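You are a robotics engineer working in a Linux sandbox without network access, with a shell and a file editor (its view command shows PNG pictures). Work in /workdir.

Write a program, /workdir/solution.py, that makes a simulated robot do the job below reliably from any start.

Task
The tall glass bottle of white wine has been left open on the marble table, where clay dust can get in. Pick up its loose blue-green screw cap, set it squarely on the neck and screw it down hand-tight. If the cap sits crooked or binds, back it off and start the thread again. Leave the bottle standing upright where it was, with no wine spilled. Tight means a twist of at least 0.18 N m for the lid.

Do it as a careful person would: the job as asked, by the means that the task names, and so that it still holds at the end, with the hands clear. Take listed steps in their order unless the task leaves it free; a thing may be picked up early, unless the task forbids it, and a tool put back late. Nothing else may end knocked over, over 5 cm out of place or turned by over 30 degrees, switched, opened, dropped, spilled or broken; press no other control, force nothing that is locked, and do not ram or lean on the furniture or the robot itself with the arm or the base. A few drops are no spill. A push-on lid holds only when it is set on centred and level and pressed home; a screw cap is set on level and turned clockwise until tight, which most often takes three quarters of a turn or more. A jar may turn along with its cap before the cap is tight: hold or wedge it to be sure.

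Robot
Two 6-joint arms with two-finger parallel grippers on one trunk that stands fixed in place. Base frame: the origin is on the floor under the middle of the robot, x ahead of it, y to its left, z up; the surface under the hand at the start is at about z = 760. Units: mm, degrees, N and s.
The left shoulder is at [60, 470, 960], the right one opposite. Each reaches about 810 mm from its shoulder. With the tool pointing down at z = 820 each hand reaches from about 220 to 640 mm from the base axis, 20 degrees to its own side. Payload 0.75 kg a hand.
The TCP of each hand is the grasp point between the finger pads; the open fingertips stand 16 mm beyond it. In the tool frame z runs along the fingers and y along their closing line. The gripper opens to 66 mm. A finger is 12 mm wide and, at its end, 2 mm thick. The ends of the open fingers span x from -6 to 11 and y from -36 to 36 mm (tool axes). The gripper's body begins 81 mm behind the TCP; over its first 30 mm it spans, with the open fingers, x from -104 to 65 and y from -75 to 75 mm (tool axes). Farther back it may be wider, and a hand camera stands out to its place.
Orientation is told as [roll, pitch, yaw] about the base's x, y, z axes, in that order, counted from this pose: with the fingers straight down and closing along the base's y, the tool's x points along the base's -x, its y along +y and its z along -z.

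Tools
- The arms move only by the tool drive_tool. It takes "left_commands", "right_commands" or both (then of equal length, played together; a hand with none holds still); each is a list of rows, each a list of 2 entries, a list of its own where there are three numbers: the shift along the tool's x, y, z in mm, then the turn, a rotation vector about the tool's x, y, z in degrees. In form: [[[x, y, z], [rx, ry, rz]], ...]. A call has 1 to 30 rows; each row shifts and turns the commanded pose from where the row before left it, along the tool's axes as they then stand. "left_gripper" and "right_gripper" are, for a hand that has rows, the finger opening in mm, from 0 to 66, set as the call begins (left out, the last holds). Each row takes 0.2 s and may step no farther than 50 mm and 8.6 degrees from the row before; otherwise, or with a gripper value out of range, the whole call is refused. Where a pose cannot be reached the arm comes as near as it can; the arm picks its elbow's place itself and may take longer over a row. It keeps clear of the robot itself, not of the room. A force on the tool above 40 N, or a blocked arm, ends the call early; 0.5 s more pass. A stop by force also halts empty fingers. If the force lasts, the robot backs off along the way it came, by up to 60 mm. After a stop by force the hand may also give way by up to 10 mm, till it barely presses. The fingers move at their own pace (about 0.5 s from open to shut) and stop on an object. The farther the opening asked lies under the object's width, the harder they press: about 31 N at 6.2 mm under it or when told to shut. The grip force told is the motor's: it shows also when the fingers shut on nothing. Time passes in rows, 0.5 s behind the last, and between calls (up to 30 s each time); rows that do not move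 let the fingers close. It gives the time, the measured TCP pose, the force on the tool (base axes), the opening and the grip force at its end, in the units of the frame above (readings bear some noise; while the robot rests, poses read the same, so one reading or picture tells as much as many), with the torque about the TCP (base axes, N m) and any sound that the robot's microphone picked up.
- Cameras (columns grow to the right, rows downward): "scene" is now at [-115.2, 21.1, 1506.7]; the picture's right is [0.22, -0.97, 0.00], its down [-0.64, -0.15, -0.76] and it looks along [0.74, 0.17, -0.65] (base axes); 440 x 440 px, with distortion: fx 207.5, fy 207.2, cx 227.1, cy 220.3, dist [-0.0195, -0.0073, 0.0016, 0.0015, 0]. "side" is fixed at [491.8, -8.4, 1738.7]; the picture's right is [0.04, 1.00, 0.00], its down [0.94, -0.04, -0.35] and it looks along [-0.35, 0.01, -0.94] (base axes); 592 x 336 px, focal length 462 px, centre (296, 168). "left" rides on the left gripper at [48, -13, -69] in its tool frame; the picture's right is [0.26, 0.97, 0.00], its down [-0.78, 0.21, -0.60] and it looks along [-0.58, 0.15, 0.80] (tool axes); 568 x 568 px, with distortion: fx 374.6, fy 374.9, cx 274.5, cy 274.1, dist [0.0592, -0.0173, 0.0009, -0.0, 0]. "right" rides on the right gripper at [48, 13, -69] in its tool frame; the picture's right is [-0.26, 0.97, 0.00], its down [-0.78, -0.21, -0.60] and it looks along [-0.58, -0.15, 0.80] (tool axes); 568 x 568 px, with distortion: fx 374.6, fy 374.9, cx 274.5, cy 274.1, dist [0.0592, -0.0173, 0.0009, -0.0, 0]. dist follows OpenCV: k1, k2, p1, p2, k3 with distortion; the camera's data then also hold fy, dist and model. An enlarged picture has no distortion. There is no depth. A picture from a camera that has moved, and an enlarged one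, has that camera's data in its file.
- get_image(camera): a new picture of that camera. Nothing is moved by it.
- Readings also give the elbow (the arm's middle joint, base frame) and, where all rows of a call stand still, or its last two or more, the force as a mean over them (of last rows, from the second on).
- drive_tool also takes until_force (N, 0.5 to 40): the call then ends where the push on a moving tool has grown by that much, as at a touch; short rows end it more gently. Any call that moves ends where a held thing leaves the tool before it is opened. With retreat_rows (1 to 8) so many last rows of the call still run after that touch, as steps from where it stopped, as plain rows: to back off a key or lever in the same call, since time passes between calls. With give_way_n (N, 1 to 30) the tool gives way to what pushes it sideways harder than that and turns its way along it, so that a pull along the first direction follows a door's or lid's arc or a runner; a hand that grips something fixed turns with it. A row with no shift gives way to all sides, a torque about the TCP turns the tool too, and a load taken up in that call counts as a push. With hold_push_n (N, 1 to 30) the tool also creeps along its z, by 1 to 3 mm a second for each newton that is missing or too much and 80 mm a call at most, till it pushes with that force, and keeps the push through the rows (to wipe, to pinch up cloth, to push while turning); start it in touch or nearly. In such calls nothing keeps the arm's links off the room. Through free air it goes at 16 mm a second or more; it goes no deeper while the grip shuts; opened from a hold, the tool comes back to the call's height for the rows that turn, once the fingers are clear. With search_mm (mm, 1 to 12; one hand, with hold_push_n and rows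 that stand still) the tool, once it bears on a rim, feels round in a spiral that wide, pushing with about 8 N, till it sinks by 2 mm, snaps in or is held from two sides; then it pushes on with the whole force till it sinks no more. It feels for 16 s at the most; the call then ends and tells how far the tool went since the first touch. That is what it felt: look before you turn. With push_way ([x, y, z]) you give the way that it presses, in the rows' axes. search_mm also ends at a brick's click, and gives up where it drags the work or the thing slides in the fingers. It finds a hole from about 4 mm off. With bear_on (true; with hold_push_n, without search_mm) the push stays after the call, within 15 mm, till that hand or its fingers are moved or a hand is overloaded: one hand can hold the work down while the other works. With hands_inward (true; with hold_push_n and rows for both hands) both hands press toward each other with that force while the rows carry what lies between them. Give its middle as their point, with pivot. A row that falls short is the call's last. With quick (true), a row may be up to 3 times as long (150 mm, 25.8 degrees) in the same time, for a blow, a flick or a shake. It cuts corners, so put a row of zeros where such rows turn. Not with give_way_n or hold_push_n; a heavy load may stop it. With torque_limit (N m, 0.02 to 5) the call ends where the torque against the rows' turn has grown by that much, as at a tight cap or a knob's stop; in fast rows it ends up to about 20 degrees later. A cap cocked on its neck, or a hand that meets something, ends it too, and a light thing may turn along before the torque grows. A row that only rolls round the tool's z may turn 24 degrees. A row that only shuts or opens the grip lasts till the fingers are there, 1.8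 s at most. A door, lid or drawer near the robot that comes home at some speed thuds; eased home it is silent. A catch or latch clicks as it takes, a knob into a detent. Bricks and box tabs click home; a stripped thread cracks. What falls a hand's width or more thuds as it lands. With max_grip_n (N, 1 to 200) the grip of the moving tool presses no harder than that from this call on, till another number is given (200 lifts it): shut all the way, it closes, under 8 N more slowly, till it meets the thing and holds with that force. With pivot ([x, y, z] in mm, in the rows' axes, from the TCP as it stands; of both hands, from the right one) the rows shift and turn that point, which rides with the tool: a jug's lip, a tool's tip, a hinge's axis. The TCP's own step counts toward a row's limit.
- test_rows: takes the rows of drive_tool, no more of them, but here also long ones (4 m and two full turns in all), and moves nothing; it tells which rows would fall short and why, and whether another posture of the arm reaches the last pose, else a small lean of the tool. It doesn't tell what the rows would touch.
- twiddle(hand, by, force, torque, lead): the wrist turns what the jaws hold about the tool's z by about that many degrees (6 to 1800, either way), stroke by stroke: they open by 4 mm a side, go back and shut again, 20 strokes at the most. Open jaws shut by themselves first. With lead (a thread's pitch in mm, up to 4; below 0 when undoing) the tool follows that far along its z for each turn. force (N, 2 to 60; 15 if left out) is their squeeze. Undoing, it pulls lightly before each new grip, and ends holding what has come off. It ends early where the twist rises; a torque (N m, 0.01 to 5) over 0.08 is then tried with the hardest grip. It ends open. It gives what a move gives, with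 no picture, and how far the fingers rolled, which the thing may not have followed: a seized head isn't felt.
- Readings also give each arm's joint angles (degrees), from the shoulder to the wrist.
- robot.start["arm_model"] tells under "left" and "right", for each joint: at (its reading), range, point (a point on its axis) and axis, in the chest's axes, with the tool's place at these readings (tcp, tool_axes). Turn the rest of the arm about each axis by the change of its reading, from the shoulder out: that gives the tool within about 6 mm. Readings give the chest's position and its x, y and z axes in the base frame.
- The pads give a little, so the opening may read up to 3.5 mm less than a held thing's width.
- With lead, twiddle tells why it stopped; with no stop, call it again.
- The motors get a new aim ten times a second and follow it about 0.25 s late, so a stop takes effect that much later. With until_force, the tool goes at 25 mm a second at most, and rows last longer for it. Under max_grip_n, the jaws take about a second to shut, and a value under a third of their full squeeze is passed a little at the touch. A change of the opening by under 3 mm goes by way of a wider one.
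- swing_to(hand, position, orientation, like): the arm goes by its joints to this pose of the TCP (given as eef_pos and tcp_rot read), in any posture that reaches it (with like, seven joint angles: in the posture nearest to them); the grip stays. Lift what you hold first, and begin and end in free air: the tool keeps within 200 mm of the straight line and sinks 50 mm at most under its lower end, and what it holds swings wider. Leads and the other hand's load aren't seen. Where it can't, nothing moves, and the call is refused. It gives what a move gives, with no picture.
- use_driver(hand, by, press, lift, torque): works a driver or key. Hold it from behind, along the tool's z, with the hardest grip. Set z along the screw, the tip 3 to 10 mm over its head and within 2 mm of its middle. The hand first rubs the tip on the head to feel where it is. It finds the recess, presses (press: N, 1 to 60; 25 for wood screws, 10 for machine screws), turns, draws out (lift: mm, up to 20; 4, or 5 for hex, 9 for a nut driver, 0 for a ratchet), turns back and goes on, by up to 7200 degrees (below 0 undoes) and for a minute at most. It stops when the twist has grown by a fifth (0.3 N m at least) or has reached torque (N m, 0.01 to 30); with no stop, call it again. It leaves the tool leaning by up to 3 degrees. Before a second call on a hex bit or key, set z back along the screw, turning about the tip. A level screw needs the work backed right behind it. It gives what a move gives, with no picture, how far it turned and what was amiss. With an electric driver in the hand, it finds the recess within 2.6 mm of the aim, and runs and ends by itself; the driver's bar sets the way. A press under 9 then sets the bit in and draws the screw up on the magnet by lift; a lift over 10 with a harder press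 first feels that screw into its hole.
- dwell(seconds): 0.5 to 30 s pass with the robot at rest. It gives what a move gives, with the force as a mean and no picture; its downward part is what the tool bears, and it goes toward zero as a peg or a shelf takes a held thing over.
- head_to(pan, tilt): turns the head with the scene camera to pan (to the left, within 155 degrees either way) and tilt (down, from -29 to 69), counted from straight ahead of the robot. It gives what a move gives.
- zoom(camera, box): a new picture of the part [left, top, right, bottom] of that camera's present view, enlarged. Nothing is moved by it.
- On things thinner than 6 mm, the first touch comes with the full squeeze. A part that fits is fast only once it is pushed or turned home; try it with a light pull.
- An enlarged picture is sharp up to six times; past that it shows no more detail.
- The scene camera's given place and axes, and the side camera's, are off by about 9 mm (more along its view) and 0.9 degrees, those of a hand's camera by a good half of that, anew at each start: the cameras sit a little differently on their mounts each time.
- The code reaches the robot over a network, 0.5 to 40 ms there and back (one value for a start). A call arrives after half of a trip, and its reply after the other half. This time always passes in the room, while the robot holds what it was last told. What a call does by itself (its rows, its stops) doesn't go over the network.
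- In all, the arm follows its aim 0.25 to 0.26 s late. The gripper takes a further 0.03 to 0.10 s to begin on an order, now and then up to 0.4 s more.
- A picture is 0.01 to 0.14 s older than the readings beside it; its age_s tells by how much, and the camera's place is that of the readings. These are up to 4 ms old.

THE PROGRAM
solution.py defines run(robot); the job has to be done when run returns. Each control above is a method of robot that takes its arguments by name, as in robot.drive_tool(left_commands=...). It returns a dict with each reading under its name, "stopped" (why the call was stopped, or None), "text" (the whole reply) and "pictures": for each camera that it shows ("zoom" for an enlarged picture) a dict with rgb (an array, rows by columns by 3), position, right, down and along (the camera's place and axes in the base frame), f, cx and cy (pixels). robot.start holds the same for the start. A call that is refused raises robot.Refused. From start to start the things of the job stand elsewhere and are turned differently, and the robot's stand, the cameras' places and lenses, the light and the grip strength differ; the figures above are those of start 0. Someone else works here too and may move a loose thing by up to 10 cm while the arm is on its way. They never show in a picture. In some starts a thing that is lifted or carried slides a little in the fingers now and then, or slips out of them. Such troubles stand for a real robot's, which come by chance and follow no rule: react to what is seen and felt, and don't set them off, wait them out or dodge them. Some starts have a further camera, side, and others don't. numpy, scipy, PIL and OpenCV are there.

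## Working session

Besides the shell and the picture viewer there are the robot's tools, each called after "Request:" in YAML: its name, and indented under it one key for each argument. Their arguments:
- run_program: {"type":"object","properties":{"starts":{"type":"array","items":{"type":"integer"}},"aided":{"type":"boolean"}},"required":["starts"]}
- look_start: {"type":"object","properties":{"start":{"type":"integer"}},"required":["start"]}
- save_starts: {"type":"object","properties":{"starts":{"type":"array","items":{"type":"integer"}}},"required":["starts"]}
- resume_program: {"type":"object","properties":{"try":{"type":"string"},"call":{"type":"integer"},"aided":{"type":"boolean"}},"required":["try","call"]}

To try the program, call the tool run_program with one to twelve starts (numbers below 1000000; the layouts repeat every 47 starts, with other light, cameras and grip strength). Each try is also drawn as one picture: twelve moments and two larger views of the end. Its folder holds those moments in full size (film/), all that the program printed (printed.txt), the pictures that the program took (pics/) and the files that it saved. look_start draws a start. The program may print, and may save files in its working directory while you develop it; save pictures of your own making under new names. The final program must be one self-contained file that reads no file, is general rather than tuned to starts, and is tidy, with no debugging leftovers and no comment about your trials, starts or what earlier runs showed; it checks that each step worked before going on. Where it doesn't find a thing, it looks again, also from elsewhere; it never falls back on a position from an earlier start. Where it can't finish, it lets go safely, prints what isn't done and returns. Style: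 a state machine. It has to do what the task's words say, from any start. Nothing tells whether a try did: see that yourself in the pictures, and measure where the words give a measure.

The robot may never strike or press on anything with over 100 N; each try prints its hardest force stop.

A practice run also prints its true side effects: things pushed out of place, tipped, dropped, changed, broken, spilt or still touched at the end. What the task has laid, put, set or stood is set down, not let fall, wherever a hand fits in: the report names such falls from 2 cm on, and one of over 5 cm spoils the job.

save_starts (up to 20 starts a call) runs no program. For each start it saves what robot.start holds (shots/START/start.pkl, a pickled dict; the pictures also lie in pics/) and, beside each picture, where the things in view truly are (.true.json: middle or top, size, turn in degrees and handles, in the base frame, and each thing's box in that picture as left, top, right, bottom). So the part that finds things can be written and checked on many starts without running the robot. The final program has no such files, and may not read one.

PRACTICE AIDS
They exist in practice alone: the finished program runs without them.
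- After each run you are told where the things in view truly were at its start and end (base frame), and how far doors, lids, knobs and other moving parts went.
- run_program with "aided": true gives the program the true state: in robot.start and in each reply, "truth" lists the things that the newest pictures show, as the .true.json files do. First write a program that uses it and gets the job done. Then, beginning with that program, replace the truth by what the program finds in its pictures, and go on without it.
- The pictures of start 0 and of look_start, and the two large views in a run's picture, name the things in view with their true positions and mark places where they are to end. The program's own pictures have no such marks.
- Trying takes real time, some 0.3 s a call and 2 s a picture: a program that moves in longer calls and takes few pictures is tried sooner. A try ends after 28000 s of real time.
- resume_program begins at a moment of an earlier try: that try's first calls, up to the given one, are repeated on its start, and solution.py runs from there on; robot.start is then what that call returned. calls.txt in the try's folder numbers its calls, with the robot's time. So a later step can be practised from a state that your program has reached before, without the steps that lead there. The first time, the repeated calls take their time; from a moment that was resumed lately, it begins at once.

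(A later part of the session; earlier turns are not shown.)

```bash
cd /workdir && cat dev/p1_geom.py dev/p3_rig.py dev/p4_things.py
```

```text
import copy
import itertools
from collections import Counter
from dataclasses import dataclass, field

import cv2
import numpy as np
from scipy import ndimage, sparse
from scipy.optimize import least_squares
from scipy.spatial import KDTree
from scipy.spatial.transform import Rotation

UP = np.array([0.0, 0.0, 1.0])
FINGERS_DOWN = np.diag([-1.0, 1.0, -1.0])
JOINTS = [0, 1, 3, 4, 5, 6]
HANDS = ("left", "right")


# ---------------------------------------------------------------- geometry

def unit(v):
    v = np.asarray(v, float)
    return v / np.maximum(np.linalg.norm(v, axis=-1, keepdims=True), 1e-12)


def rot(vector):
    """Rotation matrix of a rotation vector in degrees."""
    return cv2.Rodrigues(np.radians(np.asarray(vector, float)))[0]


def rotvec(matrix):
    return Rotation.from_matrix(matrix).as_rotvec(degrees=True)


def angle_between(a, b):
    return float(np.degrees(np.arccos(np.clip(unit(a) @ unit(b), -1, 1))))


def azimuth(v):
    return float(np.degrees(np.arctan2(v[1], v[0])))


def heading(degrees):
    return np.array([np.cos(np.radians(degrees)), np.sin(np.radians(degrees)), 0.0])


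def wrap(degrees):
    return (degrees + 180.0) % 360.0 - 180.0


def turn_onto(a, b):
    """The shortest rotation vector that turns the direction a onto b."""
    return unit(np.cross(a, b)) * angle_between(a, b)


def leaning(towards, lean):
    """Tool axes with the fingers raised by `lean` from straight down to the compass way `towards`."""
    return rot([0, 0, towards]) @ rot([0, -lean, 0]) @ FINGERS_DOWN


def skew(v):
    out = np.zeros(v.shape[:-1] + (3, 3))
    out[..., 0, 1], out[..., 0, 2], out[..., 1, 2] = -v[..., 2], v[..., 1], -v[..., 0]
    return out - np.swapaxes(out, -1, -2)


@dataclass
class Pose:
    p: np.ndarray
    R: np.ndarray

    def __mul__(self, other):
        return Pose(self.p + self.R @ other.p, self.R @ other.R)

    def inverse(self):
        return Pose(-self.R.T @ self.p, self.R.T)

    def outer(self, points):
        return np.asarray(points, float) @ self.R.T + self.p

    def inner(self, points):
        return (np.asarray(points, float) - self.p) @ self.R

    def shifted(self, by):
        return Pose(self.p + by, self.R)

    def turned(self, vector, about):
        turn = rot(vector)
        return Pose(about + turn @ (self.p - about), turn @ self.R)

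    def minus(self, other):
        """Shift (mm) and turn (degrees), in base axes, that lead from `other` to this pose."""
        return np.r_[self.p - other.p, rotvec(self.R @ other.R.T)]

    def plus(self, step):
        return Pose(self.p + step[:3], rot(step[3:]) @ self.R)


class View:
    """A picture with its lens and the pose of its camera."""

    def __init__(self, camera, picture, joints=None):
        self.camera, self.joints, self.rgb = camera, joints, picture["rgb"]
        self.f = float(picture["f"])
        self.K = np.array([[self.f, 0, picture["cx"] - 0.5],
                           [0, picture.get("fy", self.f), picture["cy"] - 0.5], [0, 0, 1]])
        self.dist = np.array(picture.get("dist", np.zeros(5)), float)
        u, _, vt = np.linalg.svd(np.array([picture["right"], picture["down"], picture["along"]]).T)
        self.told = self.pose = Pose(np.array(picture["position"], float), u @ vt)
        self.size = np.array(self.rgb.shape[1::-1])

    def project(self, points):
        """Pixels of base-frame points; what lies far outside the lens's field lands far off the picture."""
        local = self.pose.inner(points)
        x = local[..., :2] / np.maximum(local[..., 2:], 1e-3)
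        r2 = np.minimum((x * x).sum(-1, keepdims=True), 2.5)
        k1, k2, p1, p2, k3 = self.dist
        tangential = np.array([p2, p1])
        x = x * (1 + r2 * (k1 + r2 * (k2 + r2 * k3)) + 2 * np.clip(x @ tangential, -0.1, 0.1)[..., None]) + r2 * tangential
        return np.clip(x * self.K.diagonal()[:2] + self.K[:2, 2], -3e4, 3e4)

    def normalised(self, pixels):
        return cv2.undistortPoints(np.asarray(pixels, float).reshape(-1, 1, 2), self.K, self.dist)[:, 0]

    def rays(self, pixels):
        x = self.normalised(pixels)
        return unit(np.c_[x, np.ones(len(x))] @ self.pose.R.T)

    def at_height(self, pixel, z):
        ray = self.rays(pixel)[0]
        return self.pose.p + ray * (z - self.pose.p[2]) / min(ray[2], -1e-3)

    def shows(self, pixels, margin=0):
        return ((pixels >= margin) & (pixels <= self.size - 1 - margin)).all(-1)

    def scale(self, point):
        """Pixels per mm at a point."""
        return self.f / max(self.pose.inner(point)[2], 1.0)

    def robot_mask(self, width):
        """The near-black patches at least `width` pixels wide: fingers, arms and the robot's stand."""
        dark = (self.rgb.max(2) < 75) & (np.ptp(self.rgb, axis=2) < 28)
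        return cv2.morphologyEx(dark.astype(np.uint8), cv2.MORPH_OPEN, np.ones((int(width) | 1,) * 2))


class Chain:
    """Kinematics of one arm: three joints that place the wrist and three that meet in it."""

    def __init__(self, model, chest):
        self.axes = unit(np.array(model["axis"])[JOINTS] @ chest.R.T)
        self.points = chest.outer(np.array(model["point"])[JOINTS])
        self.home = chest * Pose(np.array(model["tcp"]), Rotation.from_matrix(np.array(model["tool_axes"]).T).as_matrix())
        self.home, self.axes, self.points = self.frames(-np.array(model["at"])[JOINTS])
        self.limits = np.array(model["range"])[JOINTS]
        self.shoulder, elbow, wrist = self.points[[1, 2, 4]]
        self.upper, self.fore = np.linalg.norm(elbow - self.shoulder), np.linalg.norm(wrist - elbow)
        self.hand = np.linalg.norm(self.home.p - wrist)
        self.crook = angle_between(elbow - self.shoulder, wrist - elbow)

    def frames(self, q):
        """The tool's pose and each joint's axis and point at the joint angles q."""
        link, axes, points = Pose(np.zeros(3), np.eye(3)), [], []
        for axis, point, angle in zip(self.axes, self.points, q):
            axes.append(link.R @ axis)
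            points.append(link.outer(point))
            turn = rot(axis * angle)
            link = link * Pose(point - turn @ point, turn)
        return link * self.home, np.array(axes), np.array(points)

    def pose(self, q):
        return self.frames(q)[0]

    def jacobian(self, q, at=None):
        tool, axes, points = self.frames(q)
        return np.r_[np.radians(np.cross(axes, (tool.p if at is None else at) - points)).T, axes.T]

    def spare_reach(self, pose):
        return self.upper + self.fore - np.linalg.norm(pose.p - self.hand * pose.R[:, 2] - self.shoulder)

    def solutions(self, pose):
        """Elbow-up joint angles for a pose: one set for each way of bending the wrist."""
        reach = pose.p - self.hand * pose.R[:, 2] - self.shoulder
        span = np.linalg.norm(reach)
        if not 100 < span < self.upper + self.fore:
            return []
        at_shoulder, at_wrist = (np.degrees(np.arccos((a * a + span * span - b * b) / (2 * a * span)))
                                 for a, b in ((self.upper, self.fore), (self.fore, self.upper)))
        q = np.zeros(6)
        q[:3] = (azimuth(reach) * self.axes[0, 2], angle_between(reach, UP) - at_shoulder - self.crook,
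                 at_shoulder + at_wrist + self.crook)
        straight, axes, _ = self.frames(q)
        basis = np.array([np.cross(axes[4], axes[3]), axes[4], axes[3]]).T
        turn = basis.T @ pose.R @ straight.R.T @ basis
        roll, bend, spin = np.degrees([np.arctan2(turn[1, 2], turn[0, 2]), np.arccos(np.clip(turn[2, 2], -1, 1)),
                                       np.arctan2(turn[2, 1], -turn[2, 0])])
        sense = np.sign(axes[3] @ axes[5])
        both = [np.r_[q[:3], wrap(np.array([roll + flip, side * bend, sense * (spin + flip)]))]
                for side, flip in ((1, 0), (-1, 180))]
        return [s for s in both if (s > self.limits[:, 0] + 3).all() and (s < self.limits[:, 1] - 3).all()]

    def nearest(self, pose, like):
        return min(self.solutions(pose), key=lambda q: np.abs(q - like).sum(), default=None)


# ---------------------------------------------------------------- the robot

OUT_OF_REACH = "out of reach"


class Trouble(Exception):
    """A step did not work out."""


class Arm:
    """One arm in terms of true tool poses. Its commands lead each joint by what friction holds it back."""

    def __init__(self, rig, name):
        self.rig, self.name, self.chain = rig, name, rig.chains[name]
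        self.command = self.told()
        self.learned = np.zeros((2, 6))
        self.shut = False

    def read(self, what):
        return np.array(self.rig.reading[f"{self.name}_{what}"])

    def told(self):
        turn = Rotation.from_euler("xyz", self.read("tcp_rot"), degrees=True).as_matrix()
        return Pose(self.read("eef_pos"), turn @ FINGERS_DOWN)

    def joints(self):
        return self.read("joint angles")[JOINTS]

    def opening(self):
        return float(self.read("gripper_width"))

    def grips(self):
        return self.shut and self.opening() > 15

    def offsets(self):
        return self.rig.calibration.offsets(self.name)

    def tool(self):
        return self.rig.calibration.true(self.name, self.joints(), self.told())

    def posture(self, told=None):
        """True joint angles, finer than their readings, for the told pose or one near it."""
        q = self.joints()
        for _ in range(2):
            miss = (told or self.told()).minus(self.chain.pose(q))
            q = q + np.linalg.lstsq(np.r_[self.chain.jacobian(q), 0.03 * np.eye(6)], np.r_[miss, np.zeros(6)], rcond=None)[0]
        return q + self.offsets()

    def postures(self, poses):
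        """True joint angles along true poses, each nearest to the one before."""
        out, q = [], self.posture()
        for pose in poses:
            q = self.chain.nearest(pose, q)
            if q is None:
                raise Trouble(f"the {self.name} arm cannot reach {np.round(pose.p)}")
            out.append(q)
        return out

    def leads(self, q):
        """How far a command must lead each joint to move it down (first row) or up (second row)."""
        lever = np.hypot(*(self.chain.frames(q)[2][4] - self.chain.shoulder)[:2]) - 250
        middle, half = [0, -0.0035 * lever, -0.1, 0, 0, 0], [0.15, 0.8 + 0.0017 * lever, 0.5, 0.2, 0.3, 0.2]
        return middle + np.outer([-1, 1], half) + self.learned

    def aims(self, route, speed):
        """Aims through true postures at `speed` mm a row, and the sense in which each joint moves last."""
        q, aims, sense = self.posture(), [], np.zeros(6, int)
        lead = self.posture(self.command) - q
        for goal in route:
            fine = [self.chain.pose(between) for between in np.linspace(q, goal, 9)]
            steps = 8 * np.array([b.minus(a) for a, b in zip(fine, fine[1:])])
            count = max(np.linalg.norm(steps[:, :3], axis=1).max() / speed, np.abs(goal - q).max() / 9,
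                        np.linalg.norm(steps[:, 3:], axis=1).max() / min(7.0, 0.4 * speed + 2))
            moving = np.abs(goal - q) > 0.02
            sense[moving] = np.sign(goal - q)[moving]
            for between in np.linspace(q, goal, int(count) + 2)[1:]:
                lead = np.where(sense, np.choose(sense > 0, self.leads(between)), lead)
                aims.append(self.chain.pose(between + lead - self.offsets()))
            q = goal
        return aims, sense

    def rows(self, aims):
        rows, last = [], self.command
        for aim in aims:
            way = aim.minus(last)
            count = int(max(np.linalg.norm(way[:3]) / 48, np.linalg.norm(way[3:]) / 8.3)) + 1
            poses = [last.plus(way * share) for share in np.linspace(0, 1, count + 1)]
            steps = [a.inverse() * b for a, b in zip(poses, poses[1:])]
            rows += [[step.p.tolist(), rotvec(step.R).tolist()] for step in steps]
            last = aim
        return rows

    def drive(self, aims, **options):
        """Play aims (poses as the motors count them). Returns why it stopped, if it did."""
        return self.rig.drive({self: aims}, **options)

    def go(self, route, speed=30.0, learn=0.0):
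        """Move through true postures; `learn` is the share of the last miss that is put down to friction."""
        aims, sense = self.aims(route, speed)
        before, stopped = self.posture(), self.drive(aims)
        if stopped and stopped != OUT_OF_REACH:
            raise Trouble(f"the {self.name} arm was stopped: {stopped}")
        if not stopped:
            miss = (route[-1] - self.posture()) * sense
            miss = np.where(np.abs(self.posture() - before) < 0.05, np.maximum(miss, 0.15), miss)
            self.learned[(sense > 0).astype(int), range(6)] += learn * sense * np.clip(miss, -0.8, 0.8)
            self.learned = np.clip(self.learned, -1.2, 1.2)
        return stopped

    def swing(self, route):
        """Go by the joints. Past a straight wrist the robot has to find its own way."""
        if self.go(route, learn=0.5):
            q = route[-1] - self.offsets()
            aim = self.chain.pose(q)
            turn = Rotation.from_matrix(aim.R @ FINGERS_DOWN).as_euler("xyz", degrees=True)
            stopped = self.rig.call("swing_to", hand=self.name, position=aim.p.tolist(), orientation=turn.tolist(),
                                    like=np.insert(q, 2, 0.0).tolist())["stopped"]
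            self.command = self.told() if stopped else aim
            if stopped:
                raise Trouble(f"the {self.name} arm was stopped: {stopped}")

    def line(self, goal, speed=15.0, learn=0.5):
        """Go straight to a true pose."""
        start = self.tool()
        way = goal.minus(start)
        count = int(max(np.linalg.norm(way[:3]) / speed, np.linalg.norm(way[3:]) / 5)) + 1
        route = self.postures([start.plus(way * share) for share in np.linspace(0, 1, count + 1)[1:]])
        self.go(route, 1.6 * speed + 8, learn)

    def correct(self, goal, height, learn=0.7):
        """One small move toward a true pose. The sticky lifting joints rest while the height is good enough."""
        q, miss = self.posture(), goal.minus(self.tool())
        weights = np.array([3, 3, 1.5 if abs(miss[2]) > height else 0.2, 1.2, 1.2, 1.2])
        jacobian, free = self.chain.jacobian(q) * weights[:, None], np.ones(6)
        for least in (0, 0.06, 0.06):
            step = np.linalg.lstsq(np.r_[jacobian * free, 0.3 * np.eye(6)], np.r_[miss * weights, np.zeros(6)], rcond=None)[0]
            free *= np.abs(step) > least * np.array([0.5, 2, 2.5, 1.5, 1.5, 3])
        self.go([q + step * free], 8.0, learn)

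    def settle(self, goal, across=0.7, height=1.5, tries=8):
        """Correct the command until the tool stands at a true pose. Returns what is missing."""
        for _ in range(tries):
            miss = goal.minus(self.tool())
            if np.hypot(*miss[:2]) < across and abs(miss[2]) < height and np.linalg.norm(miss[3:]) < 1.5:
                break
            self.correct(goal, height)
        return goal.minus(self.tool())

    def ease(self):
        """Stop straining against friction and against what the hand holds or touches."""
        q = self.posture()
        self.drive([self.chain.pose(q + self.leads(q).mean(0) - self.offsets())])

    def grip(self, opening):
        """Set the fingers and wait for them. Returns the opening that they reach."""
        self.shut = opening == 0
        self.drive([self.command] * 3, **{f"{self.name}_gripper": opening})
        return self.opening()


class Rig:
    """The robot's arms, cameras and latest readings."""

    def __init__(self, robot):
        self.robot, self.reading = robot, dict(robot.start)
        chest = Pose(np.array(self.reading["chest position"]), np.array(self.reading["chest axes"]).T)
        self.chains = {hand: Chain(self.reading["arm_model"][hand], chest) for hand in HANDS}
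        self.calibration = Calibration(self.chains)
        self.arms = {hand: Arm(self, hand) for hand in HANDS}
        self.lenses = {}

    def call(self, control, **arguments):
        reply = getattr(self.robot, control)(**arguments)
        self.reading.update(reply)
        return reply

    def _view(self, camera, picture):
        view = View(camera, picture, self.arms[camera].joints() if camera in HANDS else None)
        view.pose = self.calibration.camera_pose(view)
        return view

    def look(self, camera):
        view = self._view(camera, self.call("get_image", camera=camera)["pictures"][camera])
        self.lenses[camera] = view, self.arms[camera].told() if camera in HANDS else None
        return view

    def lens(self, camera):
        """The camera's whole field as it stands now, with an old picture in it."""
        view, tool = self.lenses[camera]
        view = copy.copy(view)
        if camera in HANDS:
            view.told, view.joints = self.arms[camera].told() * tool.inverse() * view.told, self.arms[camera].joints()
        view.pose = self.calibration.camera_pose(view)
        return view

    def zoom(self, camera, points, margin):
        """An enlarged picture of some points and `margin` mm round them."""
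        lens, points = self.lens(camera), np.atleast_2d(points)
        pixels = np.clip(lens.project(points), 0, lens.size)
        half = np.ptp(pixels, axis=0).max() / 2 + margin * lens.scale(points.mean(0))
        half = np.clip(half, lens.size.max() / 12, lens.size.min() / 2 - 1)
        middle = np.clip((pixels.min(0) + pixels.max(0)) / 2, half + 0.5, lens.size - half - 0.5)
        box = np.r_[middle - half, middle + half].tolist()
        return self._view(camera, self.call("zoom", camera=camera, box=box)["pictures"]["zoom"])

    def turn_head(self, pan, tilt):
        self.call("head_to", pan=pan, tilt=tilt)
        self.look("scene")

    def drive(self, aims, **options):
        """Play the aims of one arm or of both. Returns why it stopped, if it did."""
        rows = {arm: arm.rows(path) for arm, path in aims.items()}
        length, stopped = max(map(len, rows.values())), None
        for first in range(0, length, 30):
            part = {f"{arm.name}_commands": (own + [[[0, 0, 0], [0, 0, 0]]] * (length - len(own)))[first:first + 30]
                    for arm, own in rows.items()}
            reply = self.call("drive_tool", **part, **options)
            stopped = reply["stopped"] or (OUT_OF_REACH if OUT_OF_REACH in reply["text"] else None)
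            if stopped:
                break
        for arm, path in aims.items():
            arm.command = arm.told() if stopped else path[-1]
        return stopped


# ---------------------------------------------------------------- the things

TABLE = 760.0
CAP_RADIUS, CAP_HEIGHT = 16.5, 24.0
BOTTLE_HEIGHT = 296.0
BOTTLE_PROFILE = np.array([(4, 39.3), (120, 39.4), (140, 37.0), (165, 30.3), (190, 24.3), (215, 17.8), (235, 14.0),
                           (274, 13.4), (292, 14.1)])
COLLAR_RADIUS, COLLAR_DEPTH = 15.2, 27.3
SEAT_DEPTH, TIGHT_DEPTH = 17.2, 20.2    # how far the cap covers the neck at the thread's start and at its end


def bottle_radius(height):
    return np.maximum(np.interp(height, *BOTTLE_PROFILE.T), 15.5)


@dataclass
class Body:
    """A round thing: the middle of its opening, its axis, and how well its outline matched a picture."""
    p: np.ndarray
    axis: np.ndarray = field(default_factory=UP.copy)
    match: float = 0.0

    def seen_from(self, pose):
        return Body(pose.inner(self.p), self.axis @ pose.R, self.match)

    def carried_by(self, pose):
        return Body(pose.outer(self.p), pose.R @ self.axis, self.match)

    @property
    def middle(self):
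        return self.p + CAP_HEIGHT / 2 * self.axis

    @property
    def tilt(self):
        return angle_between(self.axis, UP)


@dataclass
class Shape:
    """Edges of a round thing. Walls are (radius, height, radius, height). Rings are (radius, height, rounding, kind):
    "top" and "bottom" end the thing, a "ridge" shows on the camera's side, and so does a "lip" that ends it below."""
    walls: list
    rings: list
    spacing: float = 1.0

    def outline(self, body, eye):
        """Points on the edges seen from `eye`, the edges' directions and the outward directions there."""
        above = (eye - body.p) @ body.axis
        toward = eye - body.p - above * body.axis
        distance, toward = np.linalg.norm(toward), unit(toward)
        side, parts = np.cross(body.axis, toward), []
        for r0, h0, r1, h1 in self.walls:
            count = max(int(abs(h1 - h0) / self.spacing), 1)
            share, slope = (np.arange(count) + 0.5) / count, (r1 - r0) / (h1 - h0)
            r, h = r0 + (r1 - r0) * share, h0 + (h1 - h0) * share
            turn = np.arccos(np.clip((r - slope * (h - above)) / distance, -1, 1))
            parts += [np.c_[r, h, sign * turn, np.full((count, 3), (slope, 0, 1)), np.zeros(count)] for sign in (1, -1)]
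        for r, h, rounding, kind in self.rings:
            rim, end = np.arccos(min(r / distance, 1)), {"top": 1, "bottom": -1, "ridge": 0, "lip": -9}[kind]
            first, last = {"ridge": (-rim - 0.4, rim + 0.4), "lip": (0.3 - rim, rim - 0.3)}.get(
                kind, (rim, 2 * np.pi - rim) if end * (above - h) > 0 else (-rim, rim))
            count = int(np.pi * (r + rounding) / self.spacing)
            turn = first + (last - first) * (np.arange(count) + 0.5) / count
            grazing = unit(np.c_[np.full(count, abs(above - h)), end * np.abs(distance * np.cos(turn) - r)])
            parts.append(np.c_[(r, h) + rounding * grazing, turn, np.full((count, 4), (0, 1, 0, end))])
        r, h, turn, d_radius, d_turn, d_height, end = np.concatenate(parts).T[..., None]
        radial, around = np.cos(turn) * toward + np.sin(turn) * side, np.cos(turn) * side - np.sin(turn) * toward
        return body.p + r * radial + h * body.axis, d_radius * radial + d_turn * around + d_height * body.axis, \
            radial + end * body.axis


CAP_WALLS, CAP_TOP = [(15.6, 3.5, 15.6, 16.5), (15.9, 18.5, 15.9, 22)], (14.4, 22.3, 1.5, "top")
CAP = Shape(CAP_WALLS + [(15.45, -2, 15.45, 1)], [CAP_TOP, (14.4, -2.7, 0.9, "bottom")])
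CAP_ON_NECK = Shape(CAP.walls, [CAP_TOP, (15.0, -4.2, 0, "lip")])
CAP_ON_TABLE = Shape(CAP_WALLS, [CAP_TOP, (15.6, 0.2, 0, "bottom")])
NECK = Shape([(13.4, -46, 13.4, -30), (14.1, -16.5, 14.1, -4.5), (13.25, -23.5, 13.25, -19.5)],
             [(15.3, -25.5, 0, "ridge"), (13.4, -2.85, 0, "top")])
BOTTLE = Shape([(r0, h0 - BOTTLE_HEIGHT, r1, h1 - BOTTLE_HEIGHT) for (h0, r0), (h1, r1) in zip(BOTTLE_PROFILE, BOTTLE_PROFILE[1:])],
               NECK.rings + [(35, 4 - BOTTLE_HEIGHT, 4, "bottom")], 3.0)
```

```bash
cd /workdir && cat dev/p6_plan.py dev/harness.py dev/rec.py dev/g1.py tools/res.py tools/ed.py
```

```text
# ---------------------------------------------------------------- planning

HAND_BOXES = [((-27, 27), (-76, 76), (-112, -80)), ((-106, -27), (-25, 25), (-135, -81)),
              ((27, 66), (-28, 28), (-105, -60)), ((-40, 40), (-35, 35), (-230, -112))]
HAND_BODY = np.array([point for box in HAND_BOXES for point in
                      itertools.product(*(np.linspace(low, high, (high - low) // 18 + 2) for low, high in box))])
HELD_CAP = np.array(list(itertools.product((-10, 8, 26), (-16, 0, 16), (-6, 13, 32))))
FOREARM_RADIUS = 45.0
FULLY_OPEN, LOOSE = 66.0, 50.0
HOLD_DEPTH = 53.0
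HOLD_RUN_UP, PICK_RUN_UP, HOVER = 75.0, 80.0, 45.0


def finger_points(opening):
    return np.array([(x, side * (opening / 2 + thick * (3 + 25 * s)), 16 - 86 * s) for s in np.linspace(0, 1, 8)
                     for x in np.linspace(-6 - 30 * s, 11 + 25 * s, 3) for thick in (0, 1) for side in (1, -1)])


def hand_points(opening):
    return np.r_[HAND_BODY, finger_points(opening)]


def arm_points(chain, q, hand):
    """Points on a hand, given in its tool frame, and round its forearm."""
    tool, axes, joints = chain.frames(q)
    ring = np.array([rot(turn * unit(joints[4] - joints[2])) @ axes[2] for turn in range(0, 360, 45)])
    return np.r_[tool.outer(hand), (np.linspace(joints[2], joints[4], 16)[:, None] + FOREARM_RADIUS * ring).reshape(-1, 3)]


def bottle_clearance(points, mouth):
    above = points[:, 2] - mouth[2]
    beside = np.hypot(*(points[:, :2] - mouth[:2]).T) - bottle_radius(BOTTLE_HEIGHT + above)
    return np.where(above > 0, np.hypot(np.maximum(beside, 0), above), beside).min()


def backed_off(pose, distance):
    return pose.shifted(-distance * pose.R[:, 2])


def pick_pose(cap, axes):
    """The tool's pose for a cap on the table: near the fingertips, which stay clear of the table."""
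    return Pose(cap + 9.5 * UP - 6.5 * axes[:, 2], axes)


def carrying_pose(held, rim, towards, lean):
    """The tool's pose that has the held cap upright with the middle of its opening at `rim`."""
    axes = leaning(towards, lean)
    axes = rot(turn_onto(axes @ held.axis, UP)) @ axes
    return Pose(rim - axes @ held.p, axes)


def turning_pose(cap, towards, lean):
    """The tool's pose for a cap on the neck: deep in the fingers and clear of the glass."""
    return Pose(cap + 3.0 * UP, leaning(towards, lean))


def holding_pose(mouth, towards, lean):
    return Pose(mouth - HOLD_DEPTH * UP, leaning(towards, lean))


@dataclass
class Plan:
    """The capper works with its fingers at `lean` and turns from the first compass way of `stroke` to the second.
    The helper watches, and takes the neck from the way and lean in `hold` if it can reach it."""
    capper: str
    helper: str
    lean: float
    stroke: tuple
    hold: tuple
    merit: float

    @property
    def grasp(self):
        return self.capper, self.lean


class Planner:
    """Chooses the hands, their ways of approach and paths that keep clear of the bottle and of each other."""

    def __init__(self, chains):
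        self.chains, self.failed = chains, []

    def posture(self, hand, pose, spare=20.0):
        """Joint angles with the least wrist roll for a pose that is neither far out nor cramped, else None."""
        chain = self.chains[hand]
        wrist = pose.p - chain.hand * pose.R[:, 2] - chain.shoulder
        if chain.spare_reach(pose) < spare or np.hypot(*wrist[:2]) < 125:
            return None
        options = [q for q in chain.solutions(pose) if -95 < q[4] < 116]
        return min(options, key=lambda q: abs(q[3]) + abs(q[5]), default=None)

    def straight_way(self, hand, point):
        return azimuth(point - self.chains[hand].shoulder)

    def holds(self, hand, mouth):
        """Ways to take the neck from the side, each with its drawback."""
        straight = self.straight_way(hand, mouth)
        for lean, turn in itertools.product((90, 78), (0, 15, -15, 30, -30)):
            pose = holding_pose(mouth, straight + turn, lean)
            if all(self.posture(hand, backed_off(pose, d), 15) is not None for d in (0, HOLD_RUN_UP)):
                if bottle_clearance(pose.outer(HAND_BODY), mouth) > 12:
                    yield (straight + turn, lean), 0.2 * abs(turn) + 0.5 * (90 - lean)

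    def watching_pose(self, plan, mouth):
        """Where the helper's camera has a near side view of the neck."""
        if plan.hold:
            return backed_off(holding_pose(mouth, *plan.hold), HOLD_RUN_UP)
        for distance, turn, lean in itertools.product(range(130, 560, 20), (0, 20, -20, 40, -40), (85, 70)):
            pose = backed_off(holding_pose(mouth, self.straight_way(plan.helper, mouth) + turn, lean), distance)
            if self.posture(plan.helper, pose) is not None:
                return pose
        raise Trouble("no place to watch the neck from")

    def turning_ways(self, hand, mouth, lean):
        """Compass ways from which the hand can work on the neck and hover over it."""
        straight = self.straight_way(hand, mouth)
        for way in straight + np.arange(-100, 101, 5):
            postures = [self.posture(hand, turning_pose(mouth + height * UP, way, lean), spare)
                        for height, spare in ((-8, 30), (HOVER + 15, 8))]
            if all(q is not None and abs(q[4]) > 15 for q in postures):
                yield way

    def plans(self, mouth):
        """Ways to do the job at the bottle, the best first."""
        found = []
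        for (capper, helper), lean in itertools.product((HANDS, HANDS[::-1]), (45, 53)):
            ways = list(self.turning_ways(capper, mouth, lean))
            if not ways:
                continue
            capping = [turning_pose(mouth - 8 * UP, way, lean).outer(hand_points(LOOSE)) for way in ways]
            for hold, drawback in [*self.holds(helper, mouth), (None, 60)]:
                free = ways
                drawback += sum(3 + 4 * np.allclose(old.hold or 0, hold or 0, atol=6)
                                for old in self.failed[1:] if old.capper == capper)
                if hold:
                    holding = KDTree(holding_pose(mouth, *hold).outer(hand_points(26)))
                    gaps = [holding.query(points, distance_upper_bound=25)[0] for points in capping]
                    free = [way for way, gap in zip(ways, gaps) if gap.min() > 8 and gap[:len(HAND_BODY)].min() > 20]
                for (i, low), (j, high) in itertools.combinations(enumerate(free), 2):
                    if 5 <= j - i <= 10 and high - low < 5 * (j - i) + 1:
                        skewed = abs((low + high) / 2 - self.straight_way(capper, mouth))
                        spare = min(self.chains[capper].spare_reach(turning_pose(mouth, way, lean)) for way in (low, high))
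                        merit = high - low - drawback - 0.2 * skewed - (lean - 45) + 0.2 * min(spare, 70)
                        found.append(Plan(capper, helper, lean, (high, low), hold, merit))
        return sorted(found, key=lambda plan: -plan.merit)

    def pick(self, hand, lean, cap, mouth):
        """The best pose to take the cap from the table, and its merit."""
        best, distance = (None, -np.inf), np.linalg.norm(cap - self.chains[hand].shoulder)
        for turn in range(-70, 71, 10):
            pose = pick_pose(cap, leaning(self.straight_way(hand, cap) + turn, lean))
            stations = [pose, backed_off(pose, PICK_RUN_UP / 2), backed_off(pose, PICK_RUN_UP)]
            postures = [self.posture(hand, station) for station in stations]
            if any(q is None for q in postures):
                continue
            swept = np.concatenate([station.outer(hand_points(FULLY_OPEN)) for station in stations])
            room, beyond = bottle_clearance(swept, mouth), max(swept[:, 0].max() - max(cap[0], mouth[0]) - 45, 0)
            straight_wrist = max(14 - min(abs(q[4]) for q in postures), 0) * (2.0 if turn else 0.3)
            merit = min(room, 20) + 0.3 * min(room, 40) - 0.15 * abs(turn) - straight_wrist - 0.04 * distance - 0.5 * beyond
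            if room > 8 and merit > best[1]:
                best = pose, merit
        return best

    def choose(self, cap, mouth, begun=None):
        """The plan and the pick that go best together. The hand of a plan `begun` has the cap and needs no pick."""
        options = {}
        for plan in self.plans(mouth):
            if plan.grasp not in options:
                pose, merit = (None, 30) if begun and plan.grasp == begun.grasp else self.pick(*plan.grasp, cap, mouth)
                options[plan.grasp] = plan.merit + merit, plan, pose
        merit, plan, pose = max(options.values(), key=lambda option: option[0], default=(-np.inf, None, None))
        if merit == -np.inf:
            raise Trouble("no hand can take the cap and bring it to the neck")
        return plan, pose

    def route(self, hand, start, goal, shape, mouth, other):
        """Postures that lead from `start` to `goal` clear of the bottle, the table and the other arm's points."""
        chain, other = self.chains[hand], KDTree(other)

        def room(q):
            points = arm_points(chain, q, shape)
            return min(bottle_clearance(points, mouth), points[:, 2].min() - TABLE,
                       other.query(points, distance_upper_bound=40)[0].min())

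        def safety(route):
            """The least share of the wanted room: 30 mm, and less near an end that is itself cramped."""
            path = np.concatenate([np.linspace(a, b, int(np.abs(b - a).max() / 3) + 3) for a, b in zip([start] + route, route)])
            rooms, places = np.array([room(q) for q in path]), np.array([chain.pose(q).p for q in path])
            wanted = [0.8 * rooms[end] + 0.2 * np.linalg.norm(places - places[end], axis=1) for end in (0, -1)]
            return (rooms / np.clip(np.minimum(*wanted), 1, 30))[1:].min()

        def detours(q):
            pose = chain.pose(q)
            inward = unit((chain.shoulder - pose.p) * [1, 1, 0])
            level = unit(pose.R[:, 2] * [1, 1, 0] + 1e-3 * inward)
            shifts = [70 * UP, -60 * level, 70 * inward, 100 * UP - 60 * level, 130 * UP + 110 * inward,
                      max(mouth[2] + 70 - pose.p[2], 40) * UP]
            return [[]] + [[via] for via in (chain.nearest(pose.shifted(shift), q) for shift in shifts) if via is not None]

        def arches():
            for way in np.random.default_rng(0).normal(0, 1, (300, 7)):
                between = start + (goal - start) * np.clip(0.5 + 0.25 * way[6], 0.1, 0.9)
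                via = np.clip(between + 12 * way[:6], chain.limits[:, 0] + 5, chain.limits[:, 1] - 5)
                if chain.pose(via).p[2] > chain.pose(between).p[2] + 20:
                    yield [via, goal]

        if room(goal) < 10:
            raise Trouble(f"no room for the {hand} hand")
        best, most = None, 0.5
        for route in itertools.chain(sorted((a + b + [goal] for a in detours(start) for b in detours(goal)), key=len), arches()):
            share = safety(route)
            if share > most:
                best, most = route, share
            if share >= 1:
                break
        if best is None:
            raise Trouble(f"no clear path for the {hand} hand")
        return best


# ---- development harness
_out=None;_rec=None
def _say(*a): print(f"[{len(_rec.log)-1}]",*a,file=_out);_out.flush()
_locate=locate
def locate(shape,view,guess,reach,tilt=1.0,height=None):
    b=_locate(shape,view,guess,reach,tilt,height);n=[k for k in('CAP','CAP_ON_TABLE','CAP_ON_NECK','NECK','BOTTLE') if globals()[k] is shape][0]
    _say(f'     {view.camera[0]} {n} {b.match:.2f}',b.p.round(1),'d',(b.p-guess.p).round(1),f'tilt {b.tilt:.1f}')
    _rec.log[-1][1].setdefault('fits',[]).append((n,b.p,b.axis,b.match,guess.p,guess.axis,reach,tilt,height));return b
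def _wrap(name,state):
    f=getattr(Job,name)
    def g(self,*a,**k):
        if state: _say(name.upper(),f"t={self.rig.reading['t']:.0f}",_rec.tr());_rec.log[-1][1]['before']=name
        try: r=f(self,*a,**k)
        except Exception as e: _say('  !!',name,repr(e));raise
        if name=='survey': _say(self.rig.calibration.values.round(1).tolist());_pickle.dump(self.rig.calibration.values,open('cal.pkl','wb'))
        if name=="adopt": p=self.plan;_say("   PLAN",p.capper,p.lean,np.round(p.stroke),p.hold and np.round(p.hold),round(p.merit))
        elif name=='turn_to': self._tw=getattr(self,'_tw',[])+[r]
        elif name=='stroke':
            n=round(r[0]/(a[0][0]-a[0][1]));_say('   stroke',round(r[0]),r[1],(np.array(self._tw[-n:])-a[1][:n]).round(2),self.capper.opening(),self.capper.read('gripper_force'),'drift',a[2].round(1),_rec.tr())
        elif not state: _say('  ',name,*[np.round(x,2) for x in r],_rec.tr())
        return r
    g.__name__=name;setattr(Job,name,g)
for _n in 'survey find approach pick watch carry align seat come_to_cap hold screw inspect back_off lift_off set_down recover finish give_up'.split(): _wrap(_n,True)
for _n in 'adopt turn_to stroke measure_carried measure_on_neck'.split(): _wrap(_n,False)
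def run(robot):
    global _out,_rec
    _rec=Rec(robot);_out=open('diag.txt','w')
    try: Job(_rec).run()
    finally: _say('END',_rec.tr());_rec.save();_out.close()


import pickle as _pickle, time as _time
np.set_printoptions(precision=2, suppress=True, linewidth=170)
class Rec:
    def __init__(s,robot):
        s._r=robot;s.start=robot.start;s.Refused=robot.Refused;s.log=[('start',{},robot.start)]
    def __getattr__(s,name):
        def call(**k):
            try: d=getattr(s._r,name)(**k)
            except s.Refused as e:
                s.log.append((name,k,{'refused':str(e)}));raise
            s.log.append((name,k,d));return d
        return call
    def save(s):
        for n,k,d in s.log:
            for c in (d.get('pictures') or {}).values():
                if not isinstance(c['rgb'],bytes): c['rgb']=cv2.imencode('.png',c['rgb'])[1].tobytes()
        _pickle.dump(s.log,open('log.pkl','wb'))
    def truth(s,name):
        for n,k,d in s.log[::-1]:
            for t in d.get('truth') or []:
                if t['name']==name: return t
    def tr(s):
        f=lambda t: t and (t.get('centre'),'yaw',t.get('yaw'),'tilt',t.get('tilt'),{k:v for k,v in t.items() if k not in('name','centre','yaw','tilt','size','foot_top_z')} or '')
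        return f"B{f(s.truth('white wine bottle'))} C{f(s.truth('lid'))}".replace("'",'').replace('.0,',',').replace(', ',' ')

def _screw(self):
    arm,(first,last)=self.capper,self.plan.stroke
    ways=np.linspace(first,last,8)
    self.open_hand_to(first);self.sight_cap_on_neck(8)
    start,idle=self.mouth,[self.turn_to(w) for w in ways[1:]]
    self.sight_cap_on_neck(8);drift,self.mouth=self.mouth-start,start
    for press in (3,3,3,3,3,3,6,9,12,16):
        self.take_cap(first);z=arm.tool().p[2];o=[];rel=lambda:(_rec.truth('lid')['yaw'],_rec.truth('white wine bottle')['yaw'])
        for way,fr,share in zip(ways[1:5 if press>3 else 9],idle,np.linspace(0,1,8)[1:]):
            t=self.turn_to(way,share*drift-press*UP)-fr
            o.append(f"T{t:.2f} dz{arm.tool().p[2]-z:.1f} F{arm.read('contact_force')[2]:.0f} w{arm.opening()} c{rel()[0]:.0f} b{rel()[1]:.0f}")
        arm.ease();arm.grip(LOOSE)
        try: m=np.round(self.measure_on_neck(),1)
        except Trouble as e: m=e
        _say('PRESS',press,m,' | '.join(o[-4:]))
    self.tight=True;self.clear_hands()
Job.screw=_screw
import sys,glob,re,os
for d in sorted(glob.glob(f'/workdir/runs/{sys.argv[1]}_start*'),key=lambda d:int(d.split('start')[1])):
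    if not os.path.exists(d+'/diag.txt'): continue
    t=open(d+'/diag.txt').read();states=re.findall(r'^\[\d+\] ([A-Z_]{3,})',t,re.M)
    strokes=re.findall(r'stroke (\d+) (\w)',t)
    print(d.split('/')[-1],' '.join(s[:5].lower() for s in states[4:-1]),'| meas',t.count('measure_carried'),'|',' '.join(a+('!' if b=='T' else '') for a,b in strokes))
class Ed:
    def __init__(s,name): s.p=f'/workdir/dev/{name}.py';s.s=open(s.p).read()
    def rep(s,a,b):
        assert s.s.count(a)==1,(s.s.count(a),a);s.s=s.s.replace(a,b);s.save()
    def cut(s,a,b,new):
        assert s.s.count(a)==1,(s.s.count(a),a);i=s.s.index(a);j=s.s.index(b,i+1) if b else len(s.s);s.s=s.s[:i]+new+s.s[j:];s.save()
    def save(s): open(s.p,'w').write(s.s)
```

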